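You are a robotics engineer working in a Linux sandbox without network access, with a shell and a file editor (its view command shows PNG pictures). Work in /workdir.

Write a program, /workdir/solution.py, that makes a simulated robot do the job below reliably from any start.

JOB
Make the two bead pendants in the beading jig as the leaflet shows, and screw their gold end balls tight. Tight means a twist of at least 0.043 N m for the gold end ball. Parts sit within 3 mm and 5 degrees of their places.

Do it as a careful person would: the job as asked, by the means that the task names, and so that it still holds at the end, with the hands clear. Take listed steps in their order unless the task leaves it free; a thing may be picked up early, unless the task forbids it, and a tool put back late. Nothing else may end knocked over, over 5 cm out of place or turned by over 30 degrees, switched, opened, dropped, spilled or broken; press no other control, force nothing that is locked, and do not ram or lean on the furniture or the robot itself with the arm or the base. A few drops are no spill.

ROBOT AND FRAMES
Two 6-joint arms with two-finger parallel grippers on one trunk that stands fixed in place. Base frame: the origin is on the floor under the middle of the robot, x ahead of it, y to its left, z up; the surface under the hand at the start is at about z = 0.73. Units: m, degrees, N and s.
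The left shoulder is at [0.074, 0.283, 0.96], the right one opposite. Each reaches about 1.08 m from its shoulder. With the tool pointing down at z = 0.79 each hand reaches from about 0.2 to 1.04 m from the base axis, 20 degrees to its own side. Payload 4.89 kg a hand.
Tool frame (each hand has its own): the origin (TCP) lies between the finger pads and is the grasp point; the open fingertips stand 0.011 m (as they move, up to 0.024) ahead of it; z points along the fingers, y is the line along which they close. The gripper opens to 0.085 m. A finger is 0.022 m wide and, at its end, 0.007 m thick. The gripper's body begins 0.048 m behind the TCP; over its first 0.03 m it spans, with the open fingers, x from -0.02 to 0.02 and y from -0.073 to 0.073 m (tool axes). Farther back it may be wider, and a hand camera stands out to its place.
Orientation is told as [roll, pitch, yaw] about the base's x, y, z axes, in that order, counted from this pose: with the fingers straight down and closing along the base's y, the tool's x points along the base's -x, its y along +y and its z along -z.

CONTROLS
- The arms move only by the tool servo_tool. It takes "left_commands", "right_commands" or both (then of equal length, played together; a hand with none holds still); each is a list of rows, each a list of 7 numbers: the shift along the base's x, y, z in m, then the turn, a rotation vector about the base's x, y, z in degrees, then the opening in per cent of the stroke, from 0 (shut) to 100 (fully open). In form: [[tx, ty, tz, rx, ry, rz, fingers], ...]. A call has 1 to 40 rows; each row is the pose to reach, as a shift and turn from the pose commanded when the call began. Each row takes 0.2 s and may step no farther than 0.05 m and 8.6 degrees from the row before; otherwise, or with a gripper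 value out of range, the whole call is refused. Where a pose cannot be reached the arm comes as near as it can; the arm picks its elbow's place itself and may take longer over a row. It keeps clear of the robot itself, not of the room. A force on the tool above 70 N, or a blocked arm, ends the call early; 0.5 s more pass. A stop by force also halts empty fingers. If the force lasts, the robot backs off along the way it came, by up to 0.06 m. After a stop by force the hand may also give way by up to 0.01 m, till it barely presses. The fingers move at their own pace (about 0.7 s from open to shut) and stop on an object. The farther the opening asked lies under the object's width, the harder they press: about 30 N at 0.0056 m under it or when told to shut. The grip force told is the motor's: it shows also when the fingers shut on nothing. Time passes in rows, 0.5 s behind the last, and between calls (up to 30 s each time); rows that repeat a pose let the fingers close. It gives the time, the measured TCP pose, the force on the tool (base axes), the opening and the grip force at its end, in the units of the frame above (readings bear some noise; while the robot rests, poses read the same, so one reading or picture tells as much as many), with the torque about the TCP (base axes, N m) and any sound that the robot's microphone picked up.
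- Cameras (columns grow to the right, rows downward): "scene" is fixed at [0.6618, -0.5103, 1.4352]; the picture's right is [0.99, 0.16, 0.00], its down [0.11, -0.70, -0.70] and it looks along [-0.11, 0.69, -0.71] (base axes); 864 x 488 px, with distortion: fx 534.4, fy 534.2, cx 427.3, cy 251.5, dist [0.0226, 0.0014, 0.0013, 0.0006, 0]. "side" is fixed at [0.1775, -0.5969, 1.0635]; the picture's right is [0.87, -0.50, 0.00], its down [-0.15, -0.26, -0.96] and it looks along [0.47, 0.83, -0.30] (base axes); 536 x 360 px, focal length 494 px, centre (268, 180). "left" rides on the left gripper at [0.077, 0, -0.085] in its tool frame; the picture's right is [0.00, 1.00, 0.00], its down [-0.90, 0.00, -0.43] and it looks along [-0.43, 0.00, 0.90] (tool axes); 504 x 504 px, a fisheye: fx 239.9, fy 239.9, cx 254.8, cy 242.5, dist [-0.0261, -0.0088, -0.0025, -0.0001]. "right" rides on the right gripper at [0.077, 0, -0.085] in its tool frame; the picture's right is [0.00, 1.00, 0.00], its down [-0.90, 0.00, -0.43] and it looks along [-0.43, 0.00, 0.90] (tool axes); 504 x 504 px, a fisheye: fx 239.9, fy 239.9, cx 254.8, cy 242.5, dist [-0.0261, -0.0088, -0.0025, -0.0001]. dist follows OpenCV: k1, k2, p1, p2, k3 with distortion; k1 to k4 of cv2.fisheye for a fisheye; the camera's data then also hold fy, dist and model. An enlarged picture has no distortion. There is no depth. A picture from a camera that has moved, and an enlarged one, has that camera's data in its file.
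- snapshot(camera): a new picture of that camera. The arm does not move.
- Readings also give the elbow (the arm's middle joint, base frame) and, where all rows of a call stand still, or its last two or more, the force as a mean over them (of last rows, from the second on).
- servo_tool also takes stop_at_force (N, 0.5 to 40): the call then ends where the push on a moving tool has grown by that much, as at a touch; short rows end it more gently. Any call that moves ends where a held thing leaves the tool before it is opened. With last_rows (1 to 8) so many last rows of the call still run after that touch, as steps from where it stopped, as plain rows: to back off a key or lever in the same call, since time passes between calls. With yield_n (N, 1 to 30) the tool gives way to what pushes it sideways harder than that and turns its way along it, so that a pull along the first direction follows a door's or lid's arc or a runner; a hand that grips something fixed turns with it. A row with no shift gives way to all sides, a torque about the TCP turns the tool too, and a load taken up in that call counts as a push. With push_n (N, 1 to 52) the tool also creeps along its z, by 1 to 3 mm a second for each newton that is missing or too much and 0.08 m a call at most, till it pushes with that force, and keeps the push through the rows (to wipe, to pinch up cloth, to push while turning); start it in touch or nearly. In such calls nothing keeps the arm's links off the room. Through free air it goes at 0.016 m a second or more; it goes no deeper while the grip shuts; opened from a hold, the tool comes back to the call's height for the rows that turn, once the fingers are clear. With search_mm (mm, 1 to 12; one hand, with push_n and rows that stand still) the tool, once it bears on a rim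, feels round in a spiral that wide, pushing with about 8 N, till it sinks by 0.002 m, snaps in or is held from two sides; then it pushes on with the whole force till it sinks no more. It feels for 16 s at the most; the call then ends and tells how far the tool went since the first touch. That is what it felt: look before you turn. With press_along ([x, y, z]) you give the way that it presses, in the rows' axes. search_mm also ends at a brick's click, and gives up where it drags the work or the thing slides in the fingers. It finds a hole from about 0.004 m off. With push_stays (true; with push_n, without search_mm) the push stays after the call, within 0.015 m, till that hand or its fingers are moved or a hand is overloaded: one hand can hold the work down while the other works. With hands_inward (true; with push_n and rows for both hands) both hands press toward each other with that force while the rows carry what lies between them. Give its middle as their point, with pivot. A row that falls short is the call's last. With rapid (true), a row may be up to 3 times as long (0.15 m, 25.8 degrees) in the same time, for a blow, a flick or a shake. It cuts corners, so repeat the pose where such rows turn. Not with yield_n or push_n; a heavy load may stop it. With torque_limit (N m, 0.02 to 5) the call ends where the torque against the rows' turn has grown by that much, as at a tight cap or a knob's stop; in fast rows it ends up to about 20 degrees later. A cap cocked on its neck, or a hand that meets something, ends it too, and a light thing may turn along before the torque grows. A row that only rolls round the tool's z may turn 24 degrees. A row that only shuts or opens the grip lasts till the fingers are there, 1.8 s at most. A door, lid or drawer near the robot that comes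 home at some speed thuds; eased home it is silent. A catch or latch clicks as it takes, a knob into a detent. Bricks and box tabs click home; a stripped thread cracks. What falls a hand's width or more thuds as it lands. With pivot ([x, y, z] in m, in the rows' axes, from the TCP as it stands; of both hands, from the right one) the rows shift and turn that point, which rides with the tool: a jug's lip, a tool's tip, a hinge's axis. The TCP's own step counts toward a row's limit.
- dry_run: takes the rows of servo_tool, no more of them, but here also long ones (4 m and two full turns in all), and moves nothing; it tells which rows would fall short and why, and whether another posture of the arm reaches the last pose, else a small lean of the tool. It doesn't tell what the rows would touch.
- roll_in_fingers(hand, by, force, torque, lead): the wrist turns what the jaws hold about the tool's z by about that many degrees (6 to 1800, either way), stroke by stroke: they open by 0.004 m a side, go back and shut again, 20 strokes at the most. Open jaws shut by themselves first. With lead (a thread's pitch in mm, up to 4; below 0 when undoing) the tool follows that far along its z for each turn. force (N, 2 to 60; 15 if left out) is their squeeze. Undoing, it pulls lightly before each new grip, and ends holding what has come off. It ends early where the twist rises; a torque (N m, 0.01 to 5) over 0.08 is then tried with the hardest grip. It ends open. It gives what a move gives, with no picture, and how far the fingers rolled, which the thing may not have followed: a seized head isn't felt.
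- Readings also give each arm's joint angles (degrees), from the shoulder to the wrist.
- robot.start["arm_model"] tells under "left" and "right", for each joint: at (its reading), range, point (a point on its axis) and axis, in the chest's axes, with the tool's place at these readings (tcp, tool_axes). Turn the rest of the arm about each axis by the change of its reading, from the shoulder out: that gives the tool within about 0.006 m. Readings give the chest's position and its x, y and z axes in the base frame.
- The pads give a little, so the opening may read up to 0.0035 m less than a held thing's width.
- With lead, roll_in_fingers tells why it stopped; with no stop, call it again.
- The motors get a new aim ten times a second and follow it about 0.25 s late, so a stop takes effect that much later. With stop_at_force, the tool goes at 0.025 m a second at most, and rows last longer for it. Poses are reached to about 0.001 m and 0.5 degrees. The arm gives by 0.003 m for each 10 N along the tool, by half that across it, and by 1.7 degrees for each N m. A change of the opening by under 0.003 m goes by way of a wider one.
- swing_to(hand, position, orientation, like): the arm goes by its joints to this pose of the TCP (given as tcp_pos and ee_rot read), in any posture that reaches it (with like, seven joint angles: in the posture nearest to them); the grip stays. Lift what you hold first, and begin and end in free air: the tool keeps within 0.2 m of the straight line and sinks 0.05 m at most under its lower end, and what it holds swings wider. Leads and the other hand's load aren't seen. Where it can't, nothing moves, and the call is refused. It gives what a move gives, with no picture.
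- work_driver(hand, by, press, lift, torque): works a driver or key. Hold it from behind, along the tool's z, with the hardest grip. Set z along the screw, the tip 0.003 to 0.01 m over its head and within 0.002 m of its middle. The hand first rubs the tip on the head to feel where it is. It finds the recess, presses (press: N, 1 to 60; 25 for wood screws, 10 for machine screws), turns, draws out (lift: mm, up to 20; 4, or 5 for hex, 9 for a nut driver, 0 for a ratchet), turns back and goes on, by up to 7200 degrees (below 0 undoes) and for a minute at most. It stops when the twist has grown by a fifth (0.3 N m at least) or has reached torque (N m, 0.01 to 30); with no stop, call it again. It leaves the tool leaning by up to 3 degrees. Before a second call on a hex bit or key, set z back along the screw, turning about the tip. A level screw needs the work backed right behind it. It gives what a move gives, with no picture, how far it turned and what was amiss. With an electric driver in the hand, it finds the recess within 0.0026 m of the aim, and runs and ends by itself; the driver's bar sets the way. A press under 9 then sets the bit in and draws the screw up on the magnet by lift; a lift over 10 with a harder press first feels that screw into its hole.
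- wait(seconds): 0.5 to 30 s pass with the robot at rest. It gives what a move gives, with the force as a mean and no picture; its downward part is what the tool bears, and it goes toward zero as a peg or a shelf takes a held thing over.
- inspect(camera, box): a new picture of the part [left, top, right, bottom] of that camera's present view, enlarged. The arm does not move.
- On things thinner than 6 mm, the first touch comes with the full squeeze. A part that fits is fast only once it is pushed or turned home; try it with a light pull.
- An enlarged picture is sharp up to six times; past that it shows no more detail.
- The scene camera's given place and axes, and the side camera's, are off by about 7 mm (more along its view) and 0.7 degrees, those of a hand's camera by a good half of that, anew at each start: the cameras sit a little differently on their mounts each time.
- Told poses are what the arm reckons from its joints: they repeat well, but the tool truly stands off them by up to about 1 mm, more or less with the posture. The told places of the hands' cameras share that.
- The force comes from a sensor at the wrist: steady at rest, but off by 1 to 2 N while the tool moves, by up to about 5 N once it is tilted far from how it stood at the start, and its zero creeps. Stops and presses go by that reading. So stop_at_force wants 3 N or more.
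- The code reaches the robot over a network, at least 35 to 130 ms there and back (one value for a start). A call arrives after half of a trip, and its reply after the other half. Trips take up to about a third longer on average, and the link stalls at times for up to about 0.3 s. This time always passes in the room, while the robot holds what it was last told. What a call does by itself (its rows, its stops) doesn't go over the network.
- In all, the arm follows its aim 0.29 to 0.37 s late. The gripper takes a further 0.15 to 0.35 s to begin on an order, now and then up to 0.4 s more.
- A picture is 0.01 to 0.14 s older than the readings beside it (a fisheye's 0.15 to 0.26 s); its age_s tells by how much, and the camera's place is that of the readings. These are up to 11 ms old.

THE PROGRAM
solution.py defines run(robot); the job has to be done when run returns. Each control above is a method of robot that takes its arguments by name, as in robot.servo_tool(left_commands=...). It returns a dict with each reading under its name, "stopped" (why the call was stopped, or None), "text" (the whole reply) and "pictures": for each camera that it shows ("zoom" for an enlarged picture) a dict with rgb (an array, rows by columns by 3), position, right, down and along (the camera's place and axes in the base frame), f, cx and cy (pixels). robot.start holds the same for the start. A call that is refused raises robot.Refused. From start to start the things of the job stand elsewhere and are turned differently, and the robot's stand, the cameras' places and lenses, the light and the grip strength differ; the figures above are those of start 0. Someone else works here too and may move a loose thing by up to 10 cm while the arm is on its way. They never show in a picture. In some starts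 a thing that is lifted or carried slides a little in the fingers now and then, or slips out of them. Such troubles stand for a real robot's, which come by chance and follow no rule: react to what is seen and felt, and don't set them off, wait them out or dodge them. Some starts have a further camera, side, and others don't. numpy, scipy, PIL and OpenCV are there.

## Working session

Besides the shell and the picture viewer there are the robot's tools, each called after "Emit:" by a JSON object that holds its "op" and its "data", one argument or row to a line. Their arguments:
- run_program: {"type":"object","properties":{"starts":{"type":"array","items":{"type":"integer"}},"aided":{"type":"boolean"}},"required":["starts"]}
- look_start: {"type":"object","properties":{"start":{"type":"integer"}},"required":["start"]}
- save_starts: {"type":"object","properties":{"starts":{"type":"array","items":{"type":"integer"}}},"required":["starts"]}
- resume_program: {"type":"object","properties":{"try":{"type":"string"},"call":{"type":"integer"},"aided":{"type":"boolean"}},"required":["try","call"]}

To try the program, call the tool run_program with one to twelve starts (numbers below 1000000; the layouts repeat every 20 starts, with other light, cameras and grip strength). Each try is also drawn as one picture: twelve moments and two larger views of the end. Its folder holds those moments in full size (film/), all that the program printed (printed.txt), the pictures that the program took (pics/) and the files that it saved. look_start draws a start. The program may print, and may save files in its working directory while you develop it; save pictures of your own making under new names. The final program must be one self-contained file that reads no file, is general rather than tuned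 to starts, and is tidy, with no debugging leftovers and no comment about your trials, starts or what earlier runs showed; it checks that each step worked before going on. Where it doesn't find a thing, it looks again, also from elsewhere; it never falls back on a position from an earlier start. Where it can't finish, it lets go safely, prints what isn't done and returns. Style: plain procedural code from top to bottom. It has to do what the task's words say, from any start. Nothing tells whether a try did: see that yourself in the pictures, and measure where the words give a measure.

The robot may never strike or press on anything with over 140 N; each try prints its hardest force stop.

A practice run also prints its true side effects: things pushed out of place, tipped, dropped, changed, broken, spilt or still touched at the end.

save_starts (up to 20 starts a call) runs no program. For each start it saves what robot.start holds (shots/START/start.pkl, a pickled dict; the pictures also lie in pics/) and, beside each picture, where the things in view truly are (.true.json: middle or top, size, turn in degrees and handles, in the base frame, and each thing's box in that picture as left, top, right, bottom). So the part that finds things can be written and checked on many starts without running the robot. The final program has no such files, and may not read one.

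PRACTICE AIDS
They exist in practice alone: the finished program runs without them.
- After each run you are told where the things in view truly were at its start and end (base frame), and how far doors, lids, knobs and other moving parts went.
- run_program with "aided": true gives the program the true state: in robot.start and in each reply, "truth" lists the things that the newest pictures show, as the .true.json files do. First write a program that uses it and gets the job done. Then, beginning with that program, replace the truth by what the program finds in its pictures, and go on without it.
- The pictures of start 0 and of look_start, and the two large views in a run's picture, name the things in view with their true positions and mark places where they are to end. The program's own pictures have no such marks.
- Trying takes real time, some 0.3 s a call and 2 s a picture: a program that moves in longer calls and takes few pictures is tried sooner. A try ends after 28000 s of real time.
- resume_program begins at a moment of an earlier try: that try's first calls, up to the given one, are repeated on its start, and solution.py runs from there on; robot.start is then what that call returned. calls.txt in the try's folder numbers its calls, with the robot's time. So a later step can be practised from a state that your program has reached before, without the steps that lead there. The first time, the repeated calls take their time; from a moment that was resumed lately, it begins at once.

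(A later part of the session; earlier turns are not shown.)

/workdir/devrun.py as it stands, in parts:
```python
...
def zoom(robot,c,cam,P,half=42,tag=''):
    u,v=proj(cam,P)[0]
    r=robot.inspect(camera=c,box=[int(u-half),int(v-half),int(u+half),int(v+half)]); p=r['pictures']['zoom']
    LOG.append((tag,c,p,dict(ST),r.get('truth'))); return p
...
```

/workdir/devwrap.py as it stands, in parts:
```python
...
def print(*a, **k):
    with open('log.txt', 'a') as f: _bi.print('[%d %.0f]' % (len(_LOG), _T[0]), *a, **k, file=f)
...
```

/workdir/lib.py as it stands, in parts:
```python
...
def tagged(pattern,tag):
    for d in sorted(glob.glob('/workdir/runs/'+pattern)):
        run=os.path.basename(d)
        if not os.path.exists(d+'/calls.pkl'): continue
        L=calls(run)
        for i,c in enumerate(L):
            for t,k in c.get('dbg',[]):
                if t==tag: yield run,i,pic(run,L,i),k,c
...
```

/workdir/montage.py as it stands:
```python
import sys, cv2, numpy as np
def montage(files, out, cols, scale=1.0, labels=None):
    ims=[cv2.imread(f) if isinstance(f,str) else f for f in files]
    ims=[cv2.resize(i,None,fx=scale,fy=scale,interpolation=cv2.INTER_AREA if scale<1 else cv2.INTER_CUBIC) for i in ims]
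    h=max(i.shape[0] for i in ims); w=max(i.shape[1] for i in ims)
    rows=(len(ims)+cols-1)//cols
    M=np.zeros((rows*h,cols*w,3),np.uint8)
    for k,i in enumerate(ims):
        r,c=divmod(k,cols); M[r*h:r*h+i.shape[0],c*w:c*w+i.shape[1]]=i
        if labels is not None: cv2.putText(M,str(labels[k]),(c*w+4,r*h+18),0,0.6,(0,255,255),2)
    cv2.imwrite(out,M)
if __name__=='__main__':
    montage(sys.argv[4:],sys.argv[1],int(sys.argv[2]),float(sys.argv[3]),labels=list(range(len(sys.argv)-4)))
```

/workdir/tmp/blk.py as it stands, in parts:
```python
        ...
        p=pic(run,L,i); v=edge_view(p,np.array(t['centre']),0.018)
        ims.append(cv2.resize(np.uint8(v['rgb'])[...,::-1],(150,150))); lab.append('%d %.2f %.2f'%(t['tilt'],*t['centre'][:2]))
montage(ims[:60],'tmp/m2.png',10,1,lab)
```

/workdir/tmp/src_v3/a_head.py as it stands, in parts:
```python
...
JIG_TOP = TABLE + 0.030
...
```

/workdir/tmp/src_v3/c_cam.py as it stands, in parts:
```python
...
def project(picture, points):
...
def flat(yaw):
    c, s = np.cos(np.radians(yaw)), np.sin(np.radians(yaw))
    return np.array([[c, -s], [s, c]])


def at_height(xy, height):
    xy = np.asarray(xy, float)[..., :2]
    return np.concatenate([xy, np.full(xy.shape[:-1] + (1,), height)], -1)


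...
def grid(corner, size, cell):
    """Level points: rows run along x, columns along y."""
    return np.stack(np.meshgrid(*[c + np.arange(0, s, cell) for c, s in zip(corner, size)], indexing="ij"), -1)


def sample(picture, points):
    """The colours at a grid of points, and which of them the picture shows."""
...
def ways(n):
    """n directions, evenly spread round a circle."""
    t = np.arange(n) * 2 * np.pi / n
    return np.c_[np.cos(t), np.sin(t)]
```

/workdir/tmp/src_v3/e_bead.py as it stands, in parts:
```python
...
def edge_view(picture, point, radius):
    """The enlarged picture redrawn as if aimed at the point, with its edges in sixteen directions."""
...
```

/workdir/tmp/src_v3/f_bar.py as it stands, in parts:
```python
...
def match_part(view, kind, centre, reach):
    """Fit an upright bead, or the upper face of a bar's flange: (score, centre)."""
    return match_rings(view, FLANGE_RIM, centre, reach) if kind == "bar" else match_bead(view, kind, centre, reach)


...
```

```bash
cd /workdir && sed -n 860,1263p solution.py
```

```text
    for way in (-1, 1):
        remember(dict(kind="other", centre=in_room(hand, [0, way * (gap(hand) / 2 + 0.01), TIP])))


def pick_up(robot, hand, part):
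    """Grasp the part under the hand and lift it: (where it sits in the tool, the part as last seen), or None."""
    kind = part["kind"]
    if kind == "bar":
        place = at_height(part["centre"], BAR_GRIP)
        go(robot, hand, at_height(place, BAR_GRIP + 0.045), (0, 0, part["yaw"]), over=BAR_GRIP + 0.045)
    else:
        look_near(robot, hand, part["centre"], 0.07)
        place = at_height(part["centre"], BEAD_GRIP)
        move(robot, hand, at_height(place, TRAVEL), angles=(0, 0, free_yaw(hand, part)), opening=opening_for(kind))
        blocked = lower(robot, hand, at_height(place, BEAD_GRIP + 0.04))
        forget(part)
        seen = examine(robot, hand, place).get(kind)
        if blocked or not seen or apart(seen["centre"], place) > 0.004:
            return None
        part, place = seen, at_height(seen["centre"], BEAD_GRIP)
        move(robot, hand, at_height(place, BEAD_GRIP + 0.025))
    forget(part)
    if lower(robot, hand, place) and tcp(hand)[2] > place[2] + 0.002:
        note_bump(hand)
        return None
    grip(robot, hand, 0)
    if not holds(hand, kind):
        grip(robot, hand, opening_for(kind))
        return None
    seat = in_tool(hand, part["centre"]) * [1, 0, 1]
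    seen = look_in_hand(robot, hand, kind, seat)
    grasped[hand] = seat if seen is None or apart(seen, seat) > 0.002 else seen
    move(robot, hand, aim[hand][0] + 0.02 * UP, step=0.008)
    return seat, part


def look_in_hand(robot, hand, kind, seat):
    """Where the held part is now, in the tool frame; None if it isn't seen."""
    point = in_room(hand, seat)
    view = look_at(robot, hand, point, 0.022)
    if kind == "silver":         # its flank mirrors the fingers, so only its flat end stands out
        score, centre = match_rings(view, SILVER_FACE, point + 0.0055 * UP, 0.006)
        centre = at_height(centre, point[2])
    else:
        score, centre = match_part(view, kind, point, 0.006)
    return in_tool(hand, centre) if score > 0.3 else None


# ---------------------------------------------------------------- parts that lie awkwardly

def study(robot, hand, kind, xy):
    """Look from three sides for a bead that may have fallen over, to tell how it lies; None if it isn't there."""
    views = []
    for yaw in (-60, 0, 60):
        go(robot, hand, within_reach(hand, xy - flat(yaw) @ [0.04, 0], TRAVEL), (0, 0, yaw), STROKE)
        views.append(look_at(robot, hand, at_height(xy, TABLE + 0.008), 0.036))
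    part = fit_bead(views, kind, xy, 0.012)
    return remember(part) if any(looks_right(view, part) for view in views) else None


def awkward(hand, part):
    """Whether a bead has fallen over, lies too far out or too close to something for the usual grasp."""
    least = 0.010 if part["kind"] in astray else 0.002
    return part["tilt"] or beyond_reach(hand, part["centre"]).any() or room_at(hand, part, free_yaw(hand, part)) < least


def resetting_angles(hand, part):
    """Pairs of tool angles to grasp the bead with and to set it down with, the best first."""
    out, heading = beyond_reach(hand, part["centre"]), (part["yaw"] + 180) % 360 - 180
    if out.any():                # lean out toward it, so that the wrist stays behind
        lean = np.degrees(np.arcsin(min(np.linalg.norm(out) / WRIST, 0.6)))
        return [[(0, -lean, np.degrees(np.arctan2(out[1], out[0])))] * 2]
    tip_up = [(0, -15, heading), (0, min(part["tilt"] - 15, 55), 0)]
    turn_round = [[(0, 0, yaw), (0, 0, np.clip((yaw - heading + 180) % 360 - 180, -120, 120))]
                  for yaw in sorted(range(-100, 101, 10), key=abs)]
    return [tip_up] * bool(part["tilt"] and abs(heading) <= 100) + turn_round


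def under_seat(angles, seat):
    """How far the fingertips' lowest corner lies under that point of the tool."""
    return max((tool_axes(angles) @ np.subtract(seat, [x, 0, TIP]))[2] for x in (-FINGER / 2, FINGER / 2))


def reach_down(robot, hand, point, angles, seat, over):
    """Bring that seat in the tool down to the point, from straight above; tell whether it got there."""
    place = point - tool_axes(angles) @ seat
    if go(robot, hand, at_height(place, over), angles, over=over):
        return False
    if not lower(robot, hand, place + 0.01 * UP):
        lower(robot, hand, place, 0.002, 4)
    return tcp(hand)[2] < place[2] + 0.003


def shift_part(robot, hand, kind, seat, start, grasp, end, release):
    """Take a part from one point to another, with the tool at these angles; tell whether it got there."""
    grip(robot, hand, opening_for(kind))
    held = reach_down(robot, hand, start, grasp, seat, TRAVEL)
    if held:
        grip(robot, hand, 0)
    else:
        note_bump(hand)
    if held and gap(hand) > 0.0015:
        reach_down(robot, hand, end, release, seat, BAR_TRAVEL if kind == "bar" else TRAVEL)
    held = held and gap(hand) > 0.0015
    let_go(robot, hand, kind)
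    return held


def free_place(hand, near, height, room):
    """The place in front of the jig that has most room, or the nearest one that has plenty."""
    return max(at_height(grid(jig[hand][:2] - [0.24, 0.16], (0.07, 0.33), 0.02), height).reshape(-1, 3),
               key=lambda point: min(room(point), 0.04) - 0.01 * apart(point, near))


def reset_bead(robot, hand, part):
    """Move a bead to a free place in front of the jig, and stand it up there if it can be grasped across its axis."""
    kind, centre = part["kind"], part["centre"]
    things, opening = obstacles(hand, part), opening_for(kind)

    def lowest(angles, aside):   # the seat at which the fingertips just clear the table
        return np.array([aside, 0, TIP - (centre[2] - TABLE - 0.001 - under_seat(angles, [aside, 0, TIP]))])

    plans = [(grasp, release, lowest(grasp, aside)) for grasp, release in resetting_angles(hand, part)
             for aside in (0, -0.003, 0.003, -0.006, 0.006)]
    grasp, release, seat = max(plans, key=lambda p: min(clearance(things, centre, p[0], p[2], opening), 0.002))
    height = max(TABLE + under_seat(release, seat), resting(kind, centre, UP)[2]) + 0.0015
    free = free_place(hand, centre, height, lambda point: clearance(things, point, release, seat, opening))
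    if shift_part(robot, hand, kind, seat, centre, grasp, free, release):
        part["centre"] = free


def lay_bar(robot, hand, flange, yaw):
    """Lay a fallen bar in front of the jig, tip toward the jig; tell whether it got there."""
    things, opening = obstacles(hand, None), opening_for("bar")
    grasp = (0, 0, (yaw + 90) % 180 - 90)
    release = (0, 0, np.clip(grasp[2] - yaw, -120, 120))
    heading = yaw + release[2] - grasp[2]
    start = max([at_height(flange + flat(yaw) @ [along, 0], TABLE + 0.006) for along in (0.022, 0.035, 0.048)],
                key=lambda point: min(clearance(things, point, grasp, TIPS, opening), 0.003))
    if clearance(things, start, grasp, TIPS, opening) < -0.003:
        raise RuntimeError("a fallen pendant bar lies out of the fingers' reach")
    end = free_place(hand, flange, TABLE + 0.007, lambda point: min(
        clearance(things, point + at_height(flat(heading) @ [along, 0], 0), (0, 55, heading), TIP_CORNER, opening)
        for along in (-0.06, -0.03, 0, 0.04)))
    return shift_part(robot, hand, "bar", TIPS, start, grasp, end, release)


def raise_bar(robot, hand, flange, yaw, hole):
    """Stand a laid bar in its hole. It lies at 95 degrees, so the tool pitches by that much."""
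    things, opening = obstacles(hand, None), opening_for("bar")
    start, end = at_height(flange + flat(yaw) @ [0.022, 0], TABLE + 0.006), hole + 0.016 * UP
    release = max([(0, -40, turn) for turn in sorted(range(-60, 61, 10), key=abs)],
                  key=lambda angles: min(clearance(things, end, angles, TIP_CORNER, opening), 0.01))
    shift_part(robot, hand, "bar", TIP_CORNER, start, (0, 55, yaw), end, release)


def reset_bar(robot, place, hole):
    """A bar got away near that place: unless it has dropped back into its hole, find it and stand it there again."""
    hand, laid = take_turn(robot, "left"), False
    for _ in range(7):
        if not laid:
            go(robot, hand, within_reach(hand, hole, TRAVEL))
            if remember(name_bar(robot, hand, hole)):
                return
        found = find_lying_bar(robot, hand, place)
        if not found:
            return
        if laid and abs(found[1]) < 75:
            raise_bar(robot, hand, *found, hole)
            laid = False
        else:
            laid = lay_bar(robot, hand, *found)
        place = tcp(hand)


# ---------------------------------------------------------------- putting in place

def carry(robot, hand, kind, seat, point, yaw, over=TRAVEL):
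    """Bring the held part to the point; give its seat in the tool as seen there, or None if it has slid or gone."""
    angles = (0, 0, yaw)
    if not holds(hand, kind) or go(robot, hand, point - tool_axes(angles) @ seat, angles, over=over):
        return None
    seen = look_in_hand(robot, hand, kind, seat)
    if seen is None or any(np.abs(seen - grasped[hand])[:2] > [0.0013, 0.003]) or not holds(hand, kind):
        return None
    seen[0] = (seen[0] + seat[0]) / 2        # one view can't tell a slide across the fingers from one along them
    return seen


def put_down(robot, hand, seat, part):
    """Set what the hand holds back where it stood; tell whether it got there."""
    kind = part["kind"]
    angles = (0, 0, part["yaw"] if kind == "bar" else free_yaw(hand, part))
    place = part["centre"] - tool_axes(angles) @ seat
    if not go(robot, hand, place + 0.06 * UP, angles, over=BAR_TRAVEL if kind == "bar" else TRAVEL):
        lower(robot, hand, place - 0.001 * UP, step=0.003)
    held = holds(hand, kind)
    let_go(robot, hand, kind)
    return held


def let_go(robot, hand, kind):
    grip(robot, hand, opening_for(kind))
    move(robot, hand, at_height(aim[hand][0], max(TRAVEL, aim[hand][0][2])), rest=1)


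def set_bar(robot, hand, seat, side):
    """Stand the held bar in its slot, eye first; turn it bit by bit where the eye doesn't go in."""
    home = at_height(slot_of(hand, side), JIG_TOP + FLANGE)
    if carry(robot, hand, "bar", seat, home + 0.055 * UP, jig[hand][2], BAR_TRAVEL) is None:
        return False
    if lower(robot, hand, aim[hand][0] - (0.049 - EYE) * UP):
        return False
    turns = [(0, way * turn) for turn in range(7, 92, 7) for way in (-1, 1)]
    tries = turns[:4] + [(0.0012, 0), (-0.0012, 0)] + turns[4:]
    for dx, turn in [(0, 0)] + sorted(tries, key=misses.count):
        yaw = jig[hand][2] + turn
        now = carry(robot, hand, "bar", seat, home + (EYE + 0.006) * UP, yaw, 0)
        if now is None:
            return False
        place = home - tool_axes((0, 0, yaw)) @ (now + [dx, 0, 0])
        move(robot, hand, place + (EYE + 0.002) * UP)
        if not lower(robot, hand, place + (EYE - 0.003) * UP, 0.0007, 4):
            lower(robot, hand, place - 0.003 * UP, step=0.002)
        if tcp(hand)[2] < place[2] + 0.004:
            misses.clear()
            let_go(robot, hand, "bar")
            return True
        misses.append((dx, turn))
        move(robot, hand, place + (EYE + 0.006) * UP)
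    return False


def over_rod(robot, hand, kind, seat, side, nudge=(0, 0)):
    """Hold the bead just above the rod's tip: the TCP's place at which its underside is level with the tip."""
    tip = at_height(slot_of(hand, side), ROD_TOP + BEADS[kind][1] / 2)
    now = carry(robot, hand, kind, seat, tip + 0.010 * UP, jig[hand][2])
    if now is None:
        return None
    place = tip - tool_axes((0, 0, jig[hand][2])) @ (now + [*nudge, 0])
    move(robot, hand, place + 0.004 * UP)
    return place


def home_of(hand, side, kind):
    """Where the next part of that pendant belongs: a bead's middle, or the upper face of a bar's flange."""
    if kind == "gold":
        return at_height(slot_of(hand, side), ROD_TOP + 0.002)
    below = sum(BEADS[k][1] for k in pendant.get(side, [])[1:])
    return at_height(slot_of(hand, side), JIG_TOP + FLANGE + (0 if kind == "bar" else below + BEADS[kind][1] / 2))


def thread_bead(robot, hand, seat, side, kind):
    """Slide the held bead down the rod; tell whether it came to rest on the ones before."""
    fall = ROD_TOP + BEADS[kind][1] / 2 - home_of(hand, side, kind)[2]
    for nudge in [(0, 0), (0, 0), (0.0015, 0), (-0.0015, 0), (0, 0.0015), (0, -0.0015)]:
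        place = over_rod(robot, hand, kind, seat, side, nudge)
        if place is None:
            return False
        rest = place - fall * UP
        if lower(robot, hand, place - min(0.008, fall - 0.002) * UP, step=0.002):
            continue
        if not lower(robot, hand, rest + 0.002 * UP, force=8):
            lower(robot, hand, rest - 0.003 * UP, 0.0015, 4)
        rested = holds(hand, kind) and abs(tcp(hand)[2] - rest[2]) < 0.003
        let_go(robot, hand, kind)
        return rested
    return False


def twist(robot, hand):
    """The torque against tightening that the wrist feels at rest."""
    return np.mean([note(robot.wait(seconds=0.5))[hand + "_torque"][2] for _ in range(4)])


def wind(robot, hand, axis, seat, by, sink=0.0, step=22, **options):
    """Turn the grip about the upright axis through that place, sinking on the way."""
    start, yaw = aim[hand][0][2], aim[hand][1][2]
    poses = []
    for share in np.linspace(0, 1, int(abs(by) / step) + 2)[1:]:
        angles = (0, 0, yaw + share * by)
        poses.append((at_height(axis - (tool_axes(angles) @ seat)[:2], start - share * sink), angles, aim[hand][2]))
    return play(robot, hand, poses, **options)


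def tighten(robot, hand, axis, seat, zero):
    """Turn on in small steps, feeling the twist after each; tell whether the ball got tight."""
    for step in range(40):
        wind(robot, hand, axis, seat, -3)
        felt = twist(robot, hand) - zero
        if felt >= TIGHT:
            return True
        if step >= 14 and felt < 0.025:
            break
    return False


def screw_ball(robot, hand, seat, side):
    """Screw the held ball on, stroke by stroke; tell whether it got tight."""
    swing = 310
    axis = slot_of(hand, side)
    place = over_rod(robot, hand, "gold", seat, side)
    if place is None or not lower(robot, hand, place - 0.005 * UP, step=0.001, force=4) or not holds(hand, "gold"):
        return False
    wrist = reading[hand + "_joint angles"][-1] * (1 if hand == "left" else -1)
    first = aim[hand][1][2] - wrist + swing / 2      # the strokes lie in the middle of the wrist's range
    seat = at_height(axis - place[:2], 0) @ tool_axes(aim[hand][1])
    turns, seated, tight, zero = 0.0, False, False, 0.0
    for _ in range(24):
        began = aim[hand][1][2]
        if seated:
            seated, tight = False, tighten(robot, hand, axis, seat, zero)
        else:                    # a stop in the first turns is the sensor's noise, not the ball's seat
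            by = first - swing - began
            seated = wind(robot, hand, axis, seat, by, -LEAD * by / 360, 10, torque_limit=0.05) and turns > 4
        turns += (began - aim[hand][1][2]) / 360
        if tight or turns > 12:
            break
        grip(robot, hand, opening_for("gold") - 0.004)
        seat = seat * [0, 1, 0]
        wind(robot, hand, axis, seat, first - aim[hand][1][2])
        zero = twist(robot, hand) if seated else 0.0
        grip(robot, hand, 0)
        if not holds(hand, "gold"):
            break
    let_go(robot, hand, "gold")
    return tight


def in_place(robot, hand, side, kind, felt):
    """Look whether the part sits on its pendant; a faint match will do where the hand felt it go home."""
    home = home_of(hand, side, kind)
    if not felt:
        go(robot, hand, at_height(home, TRAVEL), (0, 0, jig[hand][2]), opening_for(kind))
    view = look_at(robot, hand, home, 0.03)
    score, centre = match_part(view, kind, home, 0.002)
    return score > (0.25 if felt else 0.36) and apart(centre, home) < (0.004 if felt else 0.002)


def add_part(robot, side, kind):
    """Fetch a part and put it in its place; begin anew if it slides in the fingers or gets away."""
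    for attempt in range(8):
        hand, part = stand_over(robot, kind)
        held = pick_up(robot, hand, part)
        if held is None:
            if attempt:
                astray.add(kind)
            look_again(robot, kind, part["centre"])
            continue
        seat, part = held
        try:
            if kind == "bar":
                felt = set_bar(robot, hand, seat, side)
            elif kind == "gold":
                felt = screw_ball(robot, hand, seat, side)
            else:
                felt = thread_bead(robot, hand, seat, side, kind)
        except robot.Refused:
            felt = False
        if not felt:
            astray.add(kind)
        if holds(hand, kind) and put_down(robot, hand, seat, part):
            remember(part)
            continue
        where = tcp(hand)
        if not in_place(robot, hand, side, kind, felt):
            look_around(robot, where, 2 * (kind == "bar"))
            if kind == "bar":
                reset_bar(robot, where, part["centre"])
        elif kind == "gold" and not felt:
            raise RuntimeError("the gold end ball would not get tight")
        else:
            pendant.setdefault(side, []).append(kind)
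            return
    raise RuntimeError("the %s could not be put in place" % called(kind))


# ---------------------------------------------------------------- the job

def run(robot):
    note(robot.start)
    for memory in (jig, block, loose, astray, misses, pendant):
        memory.clear()
    for hand in HANDS:
        aim[hand] = [tcp(hand), np.array(reading[hand + "_ee_rot"], float), gap(hand)]
        picture, axes = robot.start["pictures"][hand], tool_axes(reading[hand + "_ee_rot"])
        lens[hand] = dict(picture, position=in_tool(hand, picture["position"]),
                          **{k: picture[k] @ axes for k in ("right", "down", "along")})
        mount[hand] = np.zeros(6)
    steps = list(STEPS)
    try:
        for hand in HANDS:
            calibrate(robot, take_turn(robot, hand))
            if not jig:
                raise RuntimeError("the beading jig was not found")
        search(robot, [kind for _, kind in steps], least=4)
        while steps:
            add_part(robot, *steps[0])
            steps.pop(0)
        print("Both pendants are made and their end balls are tight.")
    except (RuntimeError, robot.Refused) as trouble:
        print("Stopped: %s. Not done: %s." % (trouble, ", ".join("%s (%s)" % (called(k), s) for s, k in steps)))
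    for hand in HANDS:
        park(robot, hand)
```

```bash
cd /workdir && cat lib.py && cat devwrap.py | head -60 && cat build.sh final.sh && ls runs | tail -15 && grep -n "in_place" -A14 src/i_place.py | sed -n 1,30p && cat sl.py
```

```text
import glob,json,pickle,os
for _f in sorted(glob.glob('/workdir/src/[a-y]_*.py')): exec(compile(open(_f).read(),_f,'exec'))
np.set_printoptions(precision=4,suppress=True,linewidth=170)
from montage import montage
def truth(s):
    th={}
    for f in glob.glob(f'/workdir/shots/{s%20}/pics/*.true.json'):
        for t in json.load(open(f))['things']: th[(t['name'],tuple(t['centre']))]=t
    return list(th.values())
def calls(run):
    return pickle.load(open(f'/workdir/runs/{run}/calls.pkl','rb'))
def pic(run,L,i,fix=True):
    c=L[i]; name=list(c['cams'])[0]
    files=sorted([f for f in glob.glob(f'/workdir/runs/{run}/pics/*.png') if not os.path.basename(f).startswith('000_')],key=lambda f:int(os.path.basename(f).split('_')[0]))
    k=sum(len(x['cams']) for x in L[:i])
    assert files[k].endswith(name+'.png'),(files[k],name)
    p=dict(c['cams'][name],rgb=cv2.imread(files[k])[...,::-1].copy())
    h=c['kw']['camera']
    if not (fix and h in HANDS): return p
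    reading.update(c['reading'])
    if 'lens' in c: p['position']=in_room(h,c['lens'][h])
    return corrected(p,c['mount'][h])
def tagged(pattern,tag):
    for d in sorted(glob.glob('/workdir/runs/'+pattern)):
        run=os.path.basename(d)
        if not os.path.exists(d+'/calls.pkl'): continue
        L=calls(run)
        for i,c in enumerate(L):
            for t,k in c.get('dbg',[]):
                if t==tag: yield run,i,pic(run,L,i),k,c
def bgr(p): return p['rgb'][...,::-1].copy()


# ---- development only
import pickle as _pk, builtins as _bi, traceback as _tb, time as _time
np.set_printoptions(precision=4, suppress=True, linewidth=200)
_LOG = []
_T = [0.0]
def print(*a, **k):
    with open('log.txt', 'a') as f: _bi.print('[%d %.0f]' % (len(_LOG), _T[0]), *a, **k, file=f)
def dbg(tag, **k):
    _LOG[-1].setdefault('dbg', []).append((tag, k))
class _Wrap:
    def __init__(s, r): s.truth = []; s._r = r; s.start = r.start; s.Refused = r.Refused
    def __getattr__(s, name):
        def call(**kw):
            r = getattr(s._r, name)(**kw)
            _T[0] = r.get('time_s', _T[0])
            if r.get('truth') is not None: s.truth = r['truth']
            _LOG.append(dict(name=name, kw=kw, reading=dict(reading), lens={h: l['position'] for h, l in lens.items()}, mount={h: m.copy() for h, m in mount.items()},
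                             reply={k: v for k, v in r.items() if k != 'pictures'},
                             cams={c: {k: v for k, v in p.items() if k != 'rgb'} for c, p in r.get('pictures', {}).items()}))
            odd = [x for x in r.get('text', '').split('\n') if x and not x.startswith(('left', 'right', 'chest', 'time_s', 'head')) and name in ('servo_tool', 'wait')]
            if odd:
                h = 'left' if 'left_commands' in kw else 'right'
                print('   *', h, r.get(h + '_tcp_pos'), r.get(h + '_finger_gap'), r.get(h + '_contact_force'), ' | '.join(x[:110] for x in odd))
            return r
        return call
_run = run
def run(robot):
    try: _run(_Wrap(robot))
    except Exception: print(_tb.format_exc()); _bi.print(_tb.format_exc()[-600:])
    finally: _pk.dump(_LOG, open('calls.pkl', 'wb'))
def true_in_hand(robot, hand, near=None):
    T = getattr(robot, 'truth', None)
    if not T: return ''
    T = [t for t in T if t['name'][-4:] in ('bead', 'ball', ' bar')]
    if not T: return ''
    if near is not None:
        t = min(T, key=lambda t: apart(t['centre'], near)); return 'TRUE %s %s tilt %s yaw %s' % (t['name'][:6], t['centre'], t['tilt'], t['yaw'])
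    t = min(T, key=lambda t: np.linalg.norm(t['centre'] - in_room(hand, np.array([0, 0, 0.02]))))
    return 'TRUE %s %s tilt %s yaw %s' % (t['name'][:6], np.round(in_tool(hand, np.array(t['centre'])) * 1000, 1), t.get('tilt'), t.get('yaw'))
#!/bin/bash
# dev build: library + given main + logging wrapper
cd /workdir; cat src/[a-y]_*.py ${1:-src/z_run.py} devwrap.py > solution.py; python3 -m py_compile solution.py; date
#!/bin/bash
# final build: no development lines
cd /workdir; cat src/[a-y]_*.py src/z_run.py | grep -v '# dev$' > solution.py; python3 -m py_compile solution.py && awk 'length>120{print FILENAME": "FNR": "length}' solution.py; python3 -m pyflakes solution.py 2>/dev/null; wc -l solution.py; date
033_start61
033_start65
033_start70
034_start57
034_start72
034_start73
034_start82
034_start83
034_start84
034_start85
034_start86
034_start87
034_start88
034_start89
034_start90
167:def in_place(robot, hand, side, kind, felt):
168-    """Look whether the part sits on its pendant; a faint match will do where the hand felt it go home."""
169-    home = home_of(hand, side, kind)
170-    if not felt:
171-        go(robot, hand, at_height(home, TRAVEL), (0, 0, jig[hand][2]), opening_for(kind))
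172-    view = look_at(robot, hand, home, 0.03)
173-    score, centre = match_part(view, kind, home, 0.002)
174-    dbg("placed", kind=kind, home=home); print("  in place", kind, felt, score, (centre - home) * 1000)  # dev
175-    return score > (0.25 if felt else 0.36) and apart(centre, home) < (0.004 if felt else 0.002)
176-
177-
178-def add_part(robot, side, kind):
179-    """Fetch a part and put it in its place; begin anew if it slides in the fingers or gets away."""
180-    for attempt in range(8):
181-        hand, part = stand_over(robot, kind)
--
204:        if not in_place(robot, hand, side, kind, felt):
205-            look_around(robot, where, 2 * (kind == "bar"))
206-            if kind == "bar":
207-                reset_bar(robot, where, part["centre"])
208-            print("TRUTH", [(t["name"], t["centre"], t["tilt"]) for t in robot.truth if kind in t["name"]])  # dev
209-        elif kind == "gold" and not felt:
210-            raise RuntimeError("the gold end ball would not get tight")
211-        else:
212-            pendant.setdefault(side, []).append(kind)
213-            return
214-    raise RuntimeError("the %s could not be put in place" % called(kind))
import sys,re
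for run in sys.argv[2:]:
    print('==',run)
    for l in open(f'/workdir/runs/{run}/log.txt'):
        if re.search(sys.argv[1],l):
            l=re.sub(r'np\.float\d+\(([^)]*)\)',r'\1',l.rstrip())
            l=re.sub(r'(-?\d+\.\d{3})\d+',r'\1',l); l=re.sub(r'seat \[[^\]]*\]','',l); l=re.sub(r' +',' ',l)
            print(l[:200])
```

Emit:
{"op": "save_starts", "data": {
  "starts": [1000,1001,1002,1003,1004,1005,1006,1007,1008,1009,1010,1011,1012,1013,1014,1015,1016,1017,1018,1019]
}}

```text
shots/1000: start.pkl, pics/000_scene.true.json, pics/000_right.true.json, pics/000_left.true.json, pics/000_side.true.json
shots/1001: start.pkl, pics/000_scene.true.json, pics/000_right.true.json, pics/000_left.true.json, pics/000_side.true.json
shots/1002: start.pkl, pics/000_scene.true.json, pics/000_right.true.json, pics/000_left.true.json, pics/000_side.true.json
shots/1003: start.pkl, pics/000_scene.true.json, pics/000_right.true.json, pics/000_left.true.json, pics/000_side.true.json
shots/1004: start.pkl, pics/000_scene.true.json, pics/000_right.true.json, pics/000_left.true.json, pics/000_side.true.json
shots/1005: start.pkl, pics/000_scene.true.json, pics/000_right.true.json, pics/000_left.true.json, pics/000_side.true.json
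shots/1006: start.pkl, pics/000_scene.true.json, pics/000_right.true.json, pics/000_left.true.json, pics/000_side.true.json
shots/1007: start.pkl, pics/000_scene.true.json, pics/000_right.true.json, pics/000_left.true.json, pics/000_side.true.json
shots/1008: start.pkl, pics/000_scene.true.json, pics/000_right.true.json, pics/000_left.true.json, pics/000_side.true.json
shots/1009: start.pkl, pics/000_scene.true.json, pics/000_right.true.json, pics/000_left.true.json, pics/000_side.true.json
shots/1010: start.pkl, pics/000_scene.true.json, pics/000_right.true.json, pics/000_left.true.json, pics/000_side.true.json
shots/1011: start.pkl, pics/000_scene.true.json, pics/000_right.true.json, pics/000_left.true.json, pics/000_side.true.json
shots/1012: start.pkl, pics/000_scene.true.json, pics/000_right.true.json, pics/000_left.true.json, pics/000_side.true.json
shots/1013: start.pkl, pics/000_scene.true.json, pics/000_right.true.json, pics/000_left.true.json, pics/000_side.true.json
shots/1014: start.pkl, pics/000_scene.true.json, pics/000_right.true.json, pics/000_left.true.json, pics/000_side.true.json
shots/1015: start.pkl, pics/000_scene.true.json, pics/000_right.true.json, pics/000_left.true.json, pics/000_side.true.json
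shots/1016: start.pkl, pics/000_scene.true.json, pics/000_right.true.json, pics/000_left.true.json, pics/000_side.true.json
shots/1017: start.pkl, pics/000_scene.true.json, pics/000_right.true.json, pics/000_left.true.json, pics/000_side.true.json
shots/1018: start.pkl, pics/000_scene.true.json, pics/000_right.true.json, pics/000_left.true.json, pics/000_side.true.json
shots/1019: start.pkl, pics/000_scene.true.json, pics/000_right.true.json, pics/000_left.true.json, pics/000_side.true.json
```

```bash
cd /workdir && cat > ev23.py <<'EOF'
from lib import *
import re
rows=[]
for d in sorted(glob.glob('runs/0[23]*')):
    fs=sorted(glob.glob(d+'/pics/*zoom.png'),key=lambda f:int(os.path.basename(f).split('_')[0]))
    if len(fs)<10: continue
    im=cv2.imread(fs[2])[...,::-1].astype(float)
    h,w,_=im.shape
    g=im.min(2)
    top=np.percentile(im.reshape(-1,3)[g.ravel()>np.percentile(g,93)],50,axis=0)
    st=cv2.imread(d+'/pics/000_left.png')
    rows.append((top.min(),os.path.basename(d),top,np.median(im.reshape(-1,3),axis=0)))
seen=set()
for r in sorted(rows,key=lambda r:r[0]):
    s=r[1].split('start')[1]
    if s in seen: continue
    seen.add(s); print(r[1],r[2],r[3])
EOF
python3 ev23.py | awk 'NR<=8 || NR%6==0 {print} {a[NR]=$0} END{for(i=NR-12;i<=NR;i++)print a[i]}'; grep -h "in place bar True" runs/0[23]*/log.txt | awk '{print $7}' | sort -n | head -12
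```

```text
026_start66 [192. 189. 174.] [105. 104. 102.]
026_start64 [253. 228. 193.] [142. 122. 109.]
026_start81 [220. 220. 197.] [131. 122. 113.]
031_start97 [245. 229. 197.] [141. 128. 114.]
034_start82 [220. 216. 197.] [120. 115. 111.]
023_start61 [228. 218. 201.] [124. 117. 114.]
034_start72 [244. 234. 203.] [131. 126. 117.]
023_start63 [238. 231. 204.] [138. 127. 114.]
022_start56 [238. 229. 210.] [142. 132. 124.]
034_start84 [236. 235. 218.] [130. 127. 120.]
031_start101 [237. 239. 233.] [136. 135. 135.]
020_start55 [255. 255. 238.] [149. 143. 136.]
031_start70 [255. 255. 244.] [171. 156. 141.]
026_start79 [255. 255. 251.] [175. 153. 128.]
026_start78 [255. 254. 240.] [158. 158. 156.]
031_start95 [250. 251. 241.] [136. 135. 136.]
031_start70 [255. 255. 244.] [171. 156. 141.]
031_start98 [255. 255. 244.] [160. 155. 151.]
031_start100 [255. 255. 246.] [174. 153. 138.]
031_start71 [255. 255. 247.] [174. 163. 148.]
034_start88 [255. 255. 248.] [170. 162. 151.]
034_start90 [255. 255. 249.] [190. 160. 129.]
026_start79 [255. 255. 251.] [175. 153. 128.]
026_start67 [252. 255. 255.] [151. 158. 161.]
026_start80 [255. 255. 254.] [167. 161. 151.]
020_start54 [255. 255. 255.] [159. 161. 161.]
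034_start57 [255. 255. 255.] [228. 213. 198.]
0.319847971200943
0.4017341434955597
0.40442702174186707
0.4047817587852478
0.40523621439933777
0.40603014826774597
0.4098878800868988
0.41516631841659546
0.4209570586681366
0.4211348593235016
0.42534327507019043
0.4257396459579468
```

```bash
cd /workdir && cat > ev24.py <<'EOF'
from lib import *
ims=[]
n=0
for run,i,p,k,c in tagged('02[36]_*',"placed"):
    if k['kind']!='bar': continue
    n+=1
    if n%7: continue
    v=edge_view(p,k['home'],0.018)
    im=np.ascontiguousarray(v['rgb'][...,::-1].astype(np.uint8)); s=2
    im=cv2.resize(im,None,fx=s,fy=s)
    pts=at_height(k['home'][:2]+np.array([[.0025,.007],[.0025,-.007],[-.0025,-.007],[-.0025,.007]]),JIG_TOP)
    cv2.polylines(im,[np.int32(project(v,pts)*s)],True,(0,0,255),1)
    ims.append(im)
fs=sorted(glob.glob('runs/034_start57/pics/*zoom.png'),key=lambda f:int(os.path.basename(f).split('_')[0]))
print([os.path.basename(f) for f in fs[:70]])
ims=ims[:6]+[cv2.resize(cv2.imread(fs[i]),(360,360)) for i in (2,4)]
W=np.vstack([np.hstack([cv2.resize(i,(360,360)) for i in ims[j:j+4]]) for j in (0,4)])
cv2.imwrite('tmp/m.png',W)
EOF
python3 ev24.py
```

```text
['006_zoom.png', '009_zoom.png', '011_zoom.png', '014_zoom.png', '016_zoom.png', '023_zoom.png', '025_zoom.png', '028_zoom.png', '030_zoom.png', '033_zoom.png', '038_zoom.png', '039_zoom.png', '040_zoom.png', '041_zoom.png', '043_zoom.png', '044_zoom.png', '045_zoom.png', '046_zoom.png', '047_zoom.png', '048_zoom.png', '049_zoom.png', '050_zoom.png', '053_zoom.png', '055_zoom.png', '056_zoom.png', '057_zoom.png', '058_zoom.png', '059_zoom.png', '060_zoom.png', '061_zoom.png', '062_zoom.png', '065_zoom.png', '066_zoom.png', '070_zoom.png', '072_zoom.png', '077_zoom.png', '081_zoom.png', '085_zoom.png', '093_zoom.png',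 '095_zoom.png', '100_zoom.png', '104_zoom.png', '107_zoom.png', '114_zoom.png', '118_zoom.png', '119_zoom.png', '120_zoom.png', '121_zoom.png', '123_zoom.png', '134_zoom.png', '135_zoom.png', '136_zoom.png', '137_zoom.png', '138_zoom.png', '139_zoom.png', '140_zoom.png', '141_zoom.png', '142_zoom.png', '143_zoom.png', '144_zoom.png', '145_zoom.png', '148_zoom.png', '149_zoom.png', '150_zoom.png', '151_zoom.png', '153_zoom.png', '154_zoom.png', '155_zoom.png', '156_zoom.png', '159_zoom.png']Traceback (most recent call last):
  File "/workdir/ev24.py", line 17, in <module>
    W=np.vstack([np.hstack([cv2.resize(i,(360,360)) for i in ims[j:j+4]]) for j in (0,4)])
    return _nx.concatenate(arrs, 0, dtype=dtype, casting=casting)
           ~~~~~~~~~~~~~~~^^^^^^^^^^^^^^^^^^^^^^^^^^^^^^^^^^^^^^^
ValueError: all the input array dimensions except for the concatenation axis must match exactly, but along dimension 1, the array at index 0 has size 1440 and the array at index 1 has size 720
```

View /workdir/tmp/m.png

```text
The path /workdir/tmp/m.png does not exist. Please provide a valid path.
```

```bash
cd /workdir && ls runs/*/calls.pkl | cut -d/ -f2 | cut -c1-3 | uniq -c | tr '\n' ' '; sed -i "s/02\[36\]_\*/0[23]*/; s/if n%7: continue/if n%13: continue/" ev24.py && sed -i 's/^ims=ims\[:6\]/print(len(ims),n); ims=(ims*3)[:6]/; /^print(\[os/d' ev24.py && python3 ev24.py
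```

```text
      6 010       1 011       5 012       4 013       6 014       1 015      12 016       4 017       2 019       2 020       4 022       4 023       4 024       6 025      12 026       3 027       4 028       4 029       4 030       2 032       4 033 8 109
```

View /workdir/tmp/m.png

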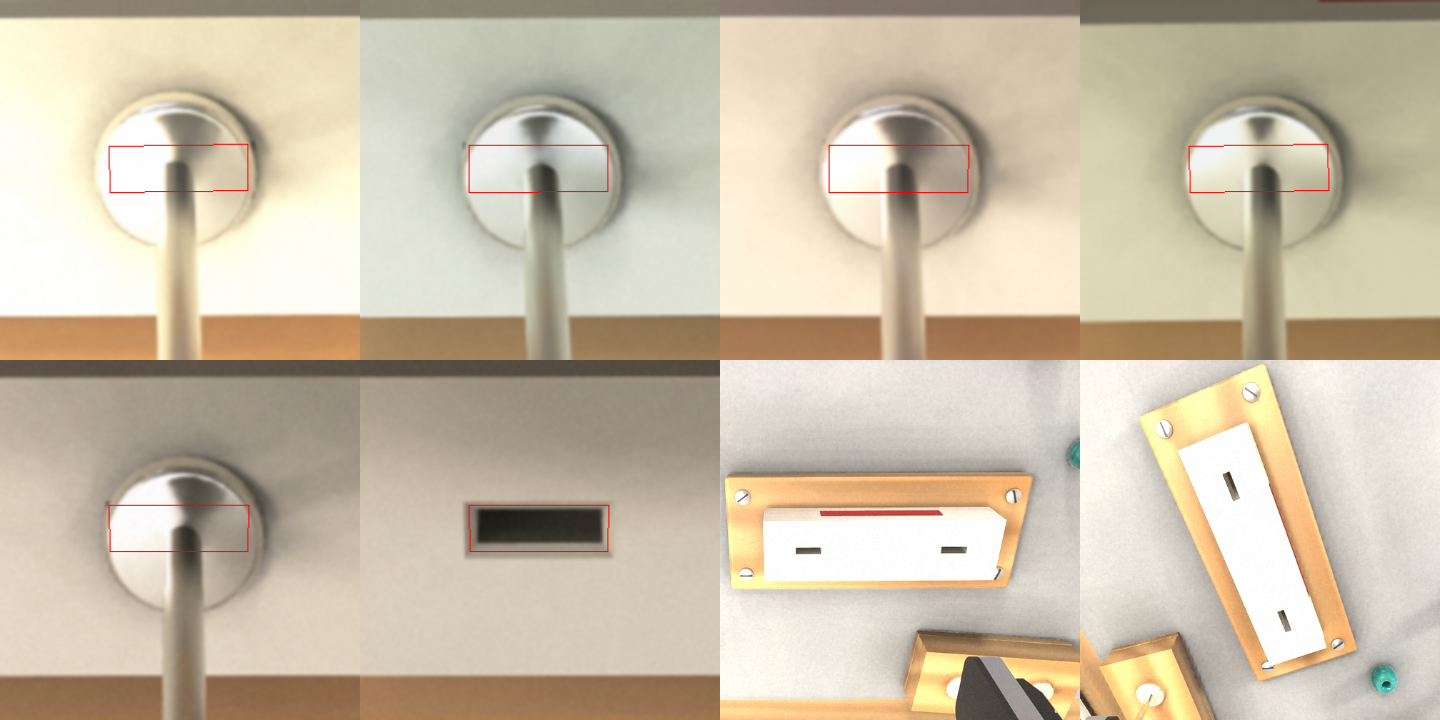

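```bash
cd /workdir && cat > ev25.py <<'EOF'
from lib import *
def ratio(p,xy,yaw):
    def shade(offs):
        pts=at_height(xy[:2]+offs@flat(yaw).T,JIG_TOP)
        return np.median(sample(p,pts)[0].max(2))
    return shade(grid((-0.001,-0.005),(0.0021,0.0101),0.0005))/shade(0.012*ways(24)[None])
R=[]
for run,i,p,k,c in tagged('0[123]*',"placed"):
    if k['kind']!='bar': continue
    yaw=c['reading'][c['kw']['camera']+'_ee_rot'][2]
    v=edge_view(p,k['home'],0.03)
    R.append((ratio(v,k['home'],yaw),match_part(v,'bar',k['home'],0.002)[0],run,i))
R.sort()
for r in R[:26]: print('%.2f %.2f'%r[:2],*r[2:])
print(R[-1],len(R))
EOF
python3 ev25.py
```

```text
0.20 0.11 033_start65 148
0.21 0.12 033_start70 137
0.22 0.11 027_start62 60
0.22 0.12 033_start61 186
0.22 0.12 028_start61 126
0.22 0.13 029_start61 126
0.22 0.10 028_start55 58
0.22 0.12 033_start70 57
0.23 0.12 028_start61 57
0.23 0.16 028_start63 154
0.23 0.19 033_start61 58
0.24 0.10 029_start55 129
0.24 0.14 027_start55 58
0.24 0.11 033_start56 56
0.24 0.12 029_start61 57
0.25 0.12 029_start64 56
0.25 0.13 028_start55 161
0.25 0.11 028_start63 60
0.25 0.16 028_start62 58
0.26 0.12 027_start60 59
0.27 0.12 033_start65 61
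0.27 0.14 029_start55 56
0.28 0.16 027_start60 194
0.29 0.12 029_start65 58
0.50 0.70 019_start52 80
0.54 0.57 026_start79 78
(np.float32(1.2312531), 0.4506542980670929, '023_start61', 93) 137
```

Emit:
{"op": "save_starts", "data": {
  "starts": [1020,1021,1022,1023,1024,1025,1026,1027,1028,1029,1030,1031,1032,1033,1034,1035,1036,1037,1038,1039]
}}

```text
shots/1020: start.pkl, pics/000_scene.true.json, pics/000_right.true.json, pics/000_left.true.json, pics/000_side.true.json
shots/1021: start.pkl, pics/000_scene.true.json, pics/000_right.true.json, pics/000_left.true.json, pics/000_side.true.json
shots/1022: start.pkl, pics/000_scene.true.json, pics/000_right.true.json, pics/000_left.true.json, pics/000_side.true.json
shots/1023: start.pkl, pics/000_scene.true.json, pics/000_right.true.json, pics/000_left.true.json, pics/000_side.true.json
shots/1024: start.pkl, pics/000_scene.true.json, pics/000_right.true.json, pics/000_left.true.json, pics/000_side.true.json
shots/1025: start.pkl, pics/000_scene.true.json, pics/000_right.true.json, pics/000_left.true.json, pics/000_side.true.json
shots/1026: start.pkl, pics/000_scene.true.json, pics/000_right.true.json, pics/000_left.true.json, pics/000_side.true.json
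shots/1027: start.pkl, pics/000_scene.true.json, pics/000_right.true.json, pics/000_left.true.json, pics/000_side.true.json
shots/1028: start.pkl, pics/000_scene.true.json, pics/000_right.true.json, pics/000_left.true.json, pics/000_side.true.json
shots/1029: start.pkl, pics/000_scene.true.json, pics/000_right.true.json, pics/000_left.true.json, pics/000_side.true.json
shots/1030: start.pkl, pics/000_scene.true.json, pics/000_right.true.json, pics/000_left.true.json, pics/000_side.true.json
shots/1031: start.pkl, pics/000_scene.true.json, pics/000_right.true.json, pics/000_left.true.json, pics/000_side.true.json
shots/1032: start.pkl, pics/000_scene.true.json, pics/000_right.true.json, pics/000_left.true.json, pics/000_side.true.json
shots/1033: start.pkl, pics/000_scene.true.json, pics/000_right.true.json, pics/000_left.true.json, pics/000_side.true.json
shots/1034: start.pkl, pics/000_scene.true.json, pics/000_right.true.json, pics/000_left.true.json, pics/000_side.true.json
shots/1035: start.pkl, pics/000_scene.true.json, pics/000_right.true.json, pics/000_left.true.json, pics/000_side.true.json
shots/1036: start.pkl, pics/000_scene.true.json, pics/000_right.true.json, pics/000_left.true.json, pics/000_side.true.json
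shots/1037: start.pkl, pics/000_scene.true.json, pics/000_right.true.json, pics/000_left.true.json, pics/000_side.true.json
shots/1038: start.pkl, pics/000_scene.true.json, pics/000_right.true.json, pics/000_left.true.json, pics/000_side.true.json
shots/1039: start.pkl, pics/000_scene.true.json, pics/000_right.true.json, pics/000_left.true.json, pics/000_side.true.json
```

Emit:
{"op": "save_starts", "data": {
  "starts": [1040,1041,1042,1043,1044,1045,1046,1047,1048,1049,1050,1051,1052,1053,1054,1055,1056,1057,1058,1059]
}}

```text
shots/1040: start.pkl, pics/000_scene.true.json, pics/000_right.true.json, pics/000_left.true.json, pics/000_side.true.json
shots/1041: start.pkl, pics/000_scene.true.json, pics/000_right.true.json, pics/000_left.true.json, pics/000_side.true.json
shots/1042: start.pkl, pics/000_scene.true.json, pics/000_right.true.json, pics/000_left.true.json, pics/000_side.true.json
shots/1043: start.pkl, pics/000_scene.true.json, pics/000_right.true.json, pics/000_left.true.json, pics/000_side.true.json
shots/1044: start.pkl, pics/000_scene.true.json, pics/000_right.true.json, pics/000_left.true.json, pics/000_side.true.json
shots/1045: start.pkl, pics/000_scene.true.json, pics/000_right.true.json, pics/000_left.true.json, pics/000_side.true.json
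shots/1046: start.pkl, pics/000_scene.true.json, pics/000_right.true.json, pics/000_left.true.json, pics/000_side.true.json
shots/1047: start.pkl, pics/000_scene.true.json, pics/000_right.true.json, pics/000_left.true.json, pics/000_side.true.json
shots/1048: start.pkl, pics/000_scene.true.json, pics/000_right.true.json, pics/000_left.true.json, pics/000_side.true.json
shots/1049: start.pkl, pics/000_scene.true.json, pics/000_right.true.json, pics/000_left.true.json, pics/000_side.true.json
shots/1050: start.pkl, pics/000_scene.true.json, pics/000_right.true.json, pics/000_left.true.json, pics/000_side.true.json
shots/1051: start.pkl, pics/000_scene.true.json, pics/000_right.true.json, pics/000_left.true.json, pics/000_side.true.json
shots/1052: start.pkl, pics/000_scene.true.json, pics/000_right.true.json, pics/000_left.true.json, pics/000_side.true.json
shots/1053: start.pkl, pics/000_scene.true.json, pics/000_right.true.json, pics/000_left.true.json, pics/000_side.true.json
shots/1054: start.pkl, pics/000_scene.true.json, pics/000_right.true.json, pics/000_left.true.json, pics/000_side.true.json
shots/1055: start.pkl, pics/000_scene.true.json, pics/000_right.true.json, pics/000_left.true.json, pics/000_side.true.json
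shots/1056: start.pkl, pics/000_scene.true.json, pics/000_right.true.json, pics/000_left.true.json, pics/000_side.true.json
shots/1057: start.pkl, pics/000_scene.true.json, pics/000_right.true.json, pics/000_left.true.json, pics/000_side.true.json
shots/1058: start.pkl, pics/000_scene.true.json, pics/000_right.true.json, pics/000_left.true.json, pics/000_side.true.json
shots/1059: start.pkl, pics/000_scene.true.json, pics/000_right.true.json, pics/000_left.true.json, pics/000_side.true.json
```

Emit:
{"op": "save_starts", "data": {
  "starts": [1060,1061,1062,1063,1064,1065,1066,1067,1068,1069,1070,1071,1072,1073,1074,1075,1076,1077,1078,1079]
}}

```text
shots/1060: start.pkl, pics/000_scene.true.json, pics/000_right.true.json, pics/000_left.true.json, pics/000_side.true.json
shots/1061: start.pkl, pics/000_scene.true.json, pics/000_right.true.json, pics/000_left.true.json, pics/000_side.true.json
shots/1062: start.pkl, pics/000_scene.true.json, pics/000_right.true.json, pics/000_left.true.json, pics/000_side.true.json
shots/1063: start.pkl, pics/000_scene.true.json, pics/000_right.true.json, pics/000_left.true.json, pics/000_side.true.json
shots/1064: start.pkl, pics/000_scene.true.json, pics/000_right.true.json, pics/000_left.true.json, pics/000_side.true.json
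shots/1065: start.pkl, pics/000_scene.true.json, pics/000_right.true.json, pics/000_left.true.json, pics/000_side.true.json
shots/1066: start.pkl, pics/000_scene.true.json, pics/000_right.true.json, pics/000_left.true.json, pics/000_side.true.json
shots/1067: start.pkl, pics/000_scene.true.json, pics/000_right.true.json, pics/000_left.true.json, pics/000_side.true.json
shots/1068: start.pkl, pics/000_scene.true.json, pics/000_right.true.json, pics/000_left.true.json, pics/000_side.true.json
shots/1069: start.pkl, pics/000_scene.true.json, pics/000_right.true.json, pics/000_left.true.json, pics/000_side.true.json
shots/1070: start.pkl, pics/000_scene.true.json, pics/000_right.true.json, pics/000_left.true.json, pics/000_side.true.json
shots/1071: start.pkl, pics/000_scene.true.json, pics/000_right.true.json, pics/000_left.true.json, pics/000_side.true.json
shots/1072: start.pkl, pics/000_scene.true.json, pics/000_right.true.json, pics/000_left.true.json, pics/000_side.true.json
shots/1073: start.pkl, pics/000_scene.true.json, pics/000_right.true.json, pics/000_left.true.json, pics/000_side.true.json
shots/1074: start.pkl, pics/000_scene.true.json, pics/000_right.true.json, pics/000_left.true.json, pics/000_side.true.json
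shots/1075: start.pkl, pics/000_scene.true.json, pics/000_right.true.json, pics/000_left.true.json, pics/000_side.true.json
shots/1076: start.pkl, pics/000_scene.true.json, pics/000_right.true.json, pics/000_left.true.json, pics/000_side.true.json
shots/1077: start.pkl, pics/000_scene.true.json, pics/000_right.true.json, pics/000_left.true.json, pics/000_side.true.json
shots/1078: start.pkl, pics/000_scene.true.json, pics/000_right.true.json, pics/000_left.true.json, pics/000_side.true.json
shots/1079: start.pkl, pics/000_scene.true.json, pics/000_right.true.json, pics/000_left.true.json, pics/000_side.true.json
```

Emit:
{"op": "save_starts", "data": {
  "starts": [1080,1081,1082,1083,1084,1085,1086,1087,1088,1089,1090,1091,1092,1093,1094,1095,1096,1097,1098,1099]
}}

```text
shots/1080: start.pkl, pics/000_scene.true.json, pics/000_right.true.json, pics/000_left.true.json, pics/000_side.true.json
shots/1081: start.pkl, pics/000_scene.true.json, pics/000_right.true.json, pics/000_left.true.json, pics/000_side.true.json
shots/1082: start.pkl, pics/000_scene.true.json, pics/000_right.true.json, pics/000_left.true.json, pics/000_side.true.json
shots/1083: start.pkl, pics/000_scene.true.json, pics/000_right.true.json, pics/000_left.true.json, pics/000_side.true.json
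shots/1084: start.pkl, pics/000_scene.true.json, pics/000_right.true.json, pics/000_left.true.json, pics/000_side.true.json
shots/1085: start.pkl, pics/000_scene.true.json, pics/000_right.true.json, pics/000_left.true.json, pics/000_side.true.json
shots/1086: start.pkl, pics/000_scene.true.json, pics/000_right.true.json, pics/000_left.true.json, pics/000_side.true.json
shots/1087: start.pkl, pics/000_scene.true.json, pics/000_right.true.json, pics/000_left.true.json, pics/000_side.true.json
shots/1088: start.pkl, pics/000_scene.true.json, pics/000_right.true.json, pics/000_left.true.json, pics/000_side.true.json
shots/1089: start.pkl, pics/000_scene.true.json, pics/000_right.true.json, pics/000_left.true.json, pics/000_side.true.json
shots/1090: start.pkl, pics/000_scene.true.json, pics/000_right.true.json, pics/000_left.true.json, pics/000_side.true.json
shots/1091: start.pkl, pics/000_scene.true.json, pics/000_right.true.json, pics/000_left.true.json, pics/000_side.true.json
shots/1092: start.pkl, pics/000_scene.true.json, pics/000_right.true.json, pics/000_left.true.json, pics/000_side.true.json
shots/1093: start.pkl, pics/000_scene.true.json, pics/000_right.true.json, pics/000_left.true.json, pics/000_side.true.json
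shots/1094: start.pkl, pics/000_scene.true.json, pics/000_right.true.json, pics/000_left.true.json, pics/000_side.true.json
shots/1095: start.pkl, pics/000_scene.true.json, pics/000_right.true.json, pics/000_left.true.json, pics/000_side.true.json
shots/1096: start.pkl, pics/000_scene.true.json, pics/000_right.true.json, pics/000_left.true.json, pics/000_side.true.json
shots/1097: start.pkl, pics/000_scene.true.json, pics/000_right.true.json, pics/000_left.true.json, pics/000_side.true.json
shots/1098: start.pkl, pics/000_scene.true.json, pics/000_right.true.json, pics/000_left.true.json, pics/000_side.true.json
shots/1099: start.pkl, pics/000_scene.true.json, pics/000_right.true.json, pics/000_left.true.json, pics/000_side.true.json
```

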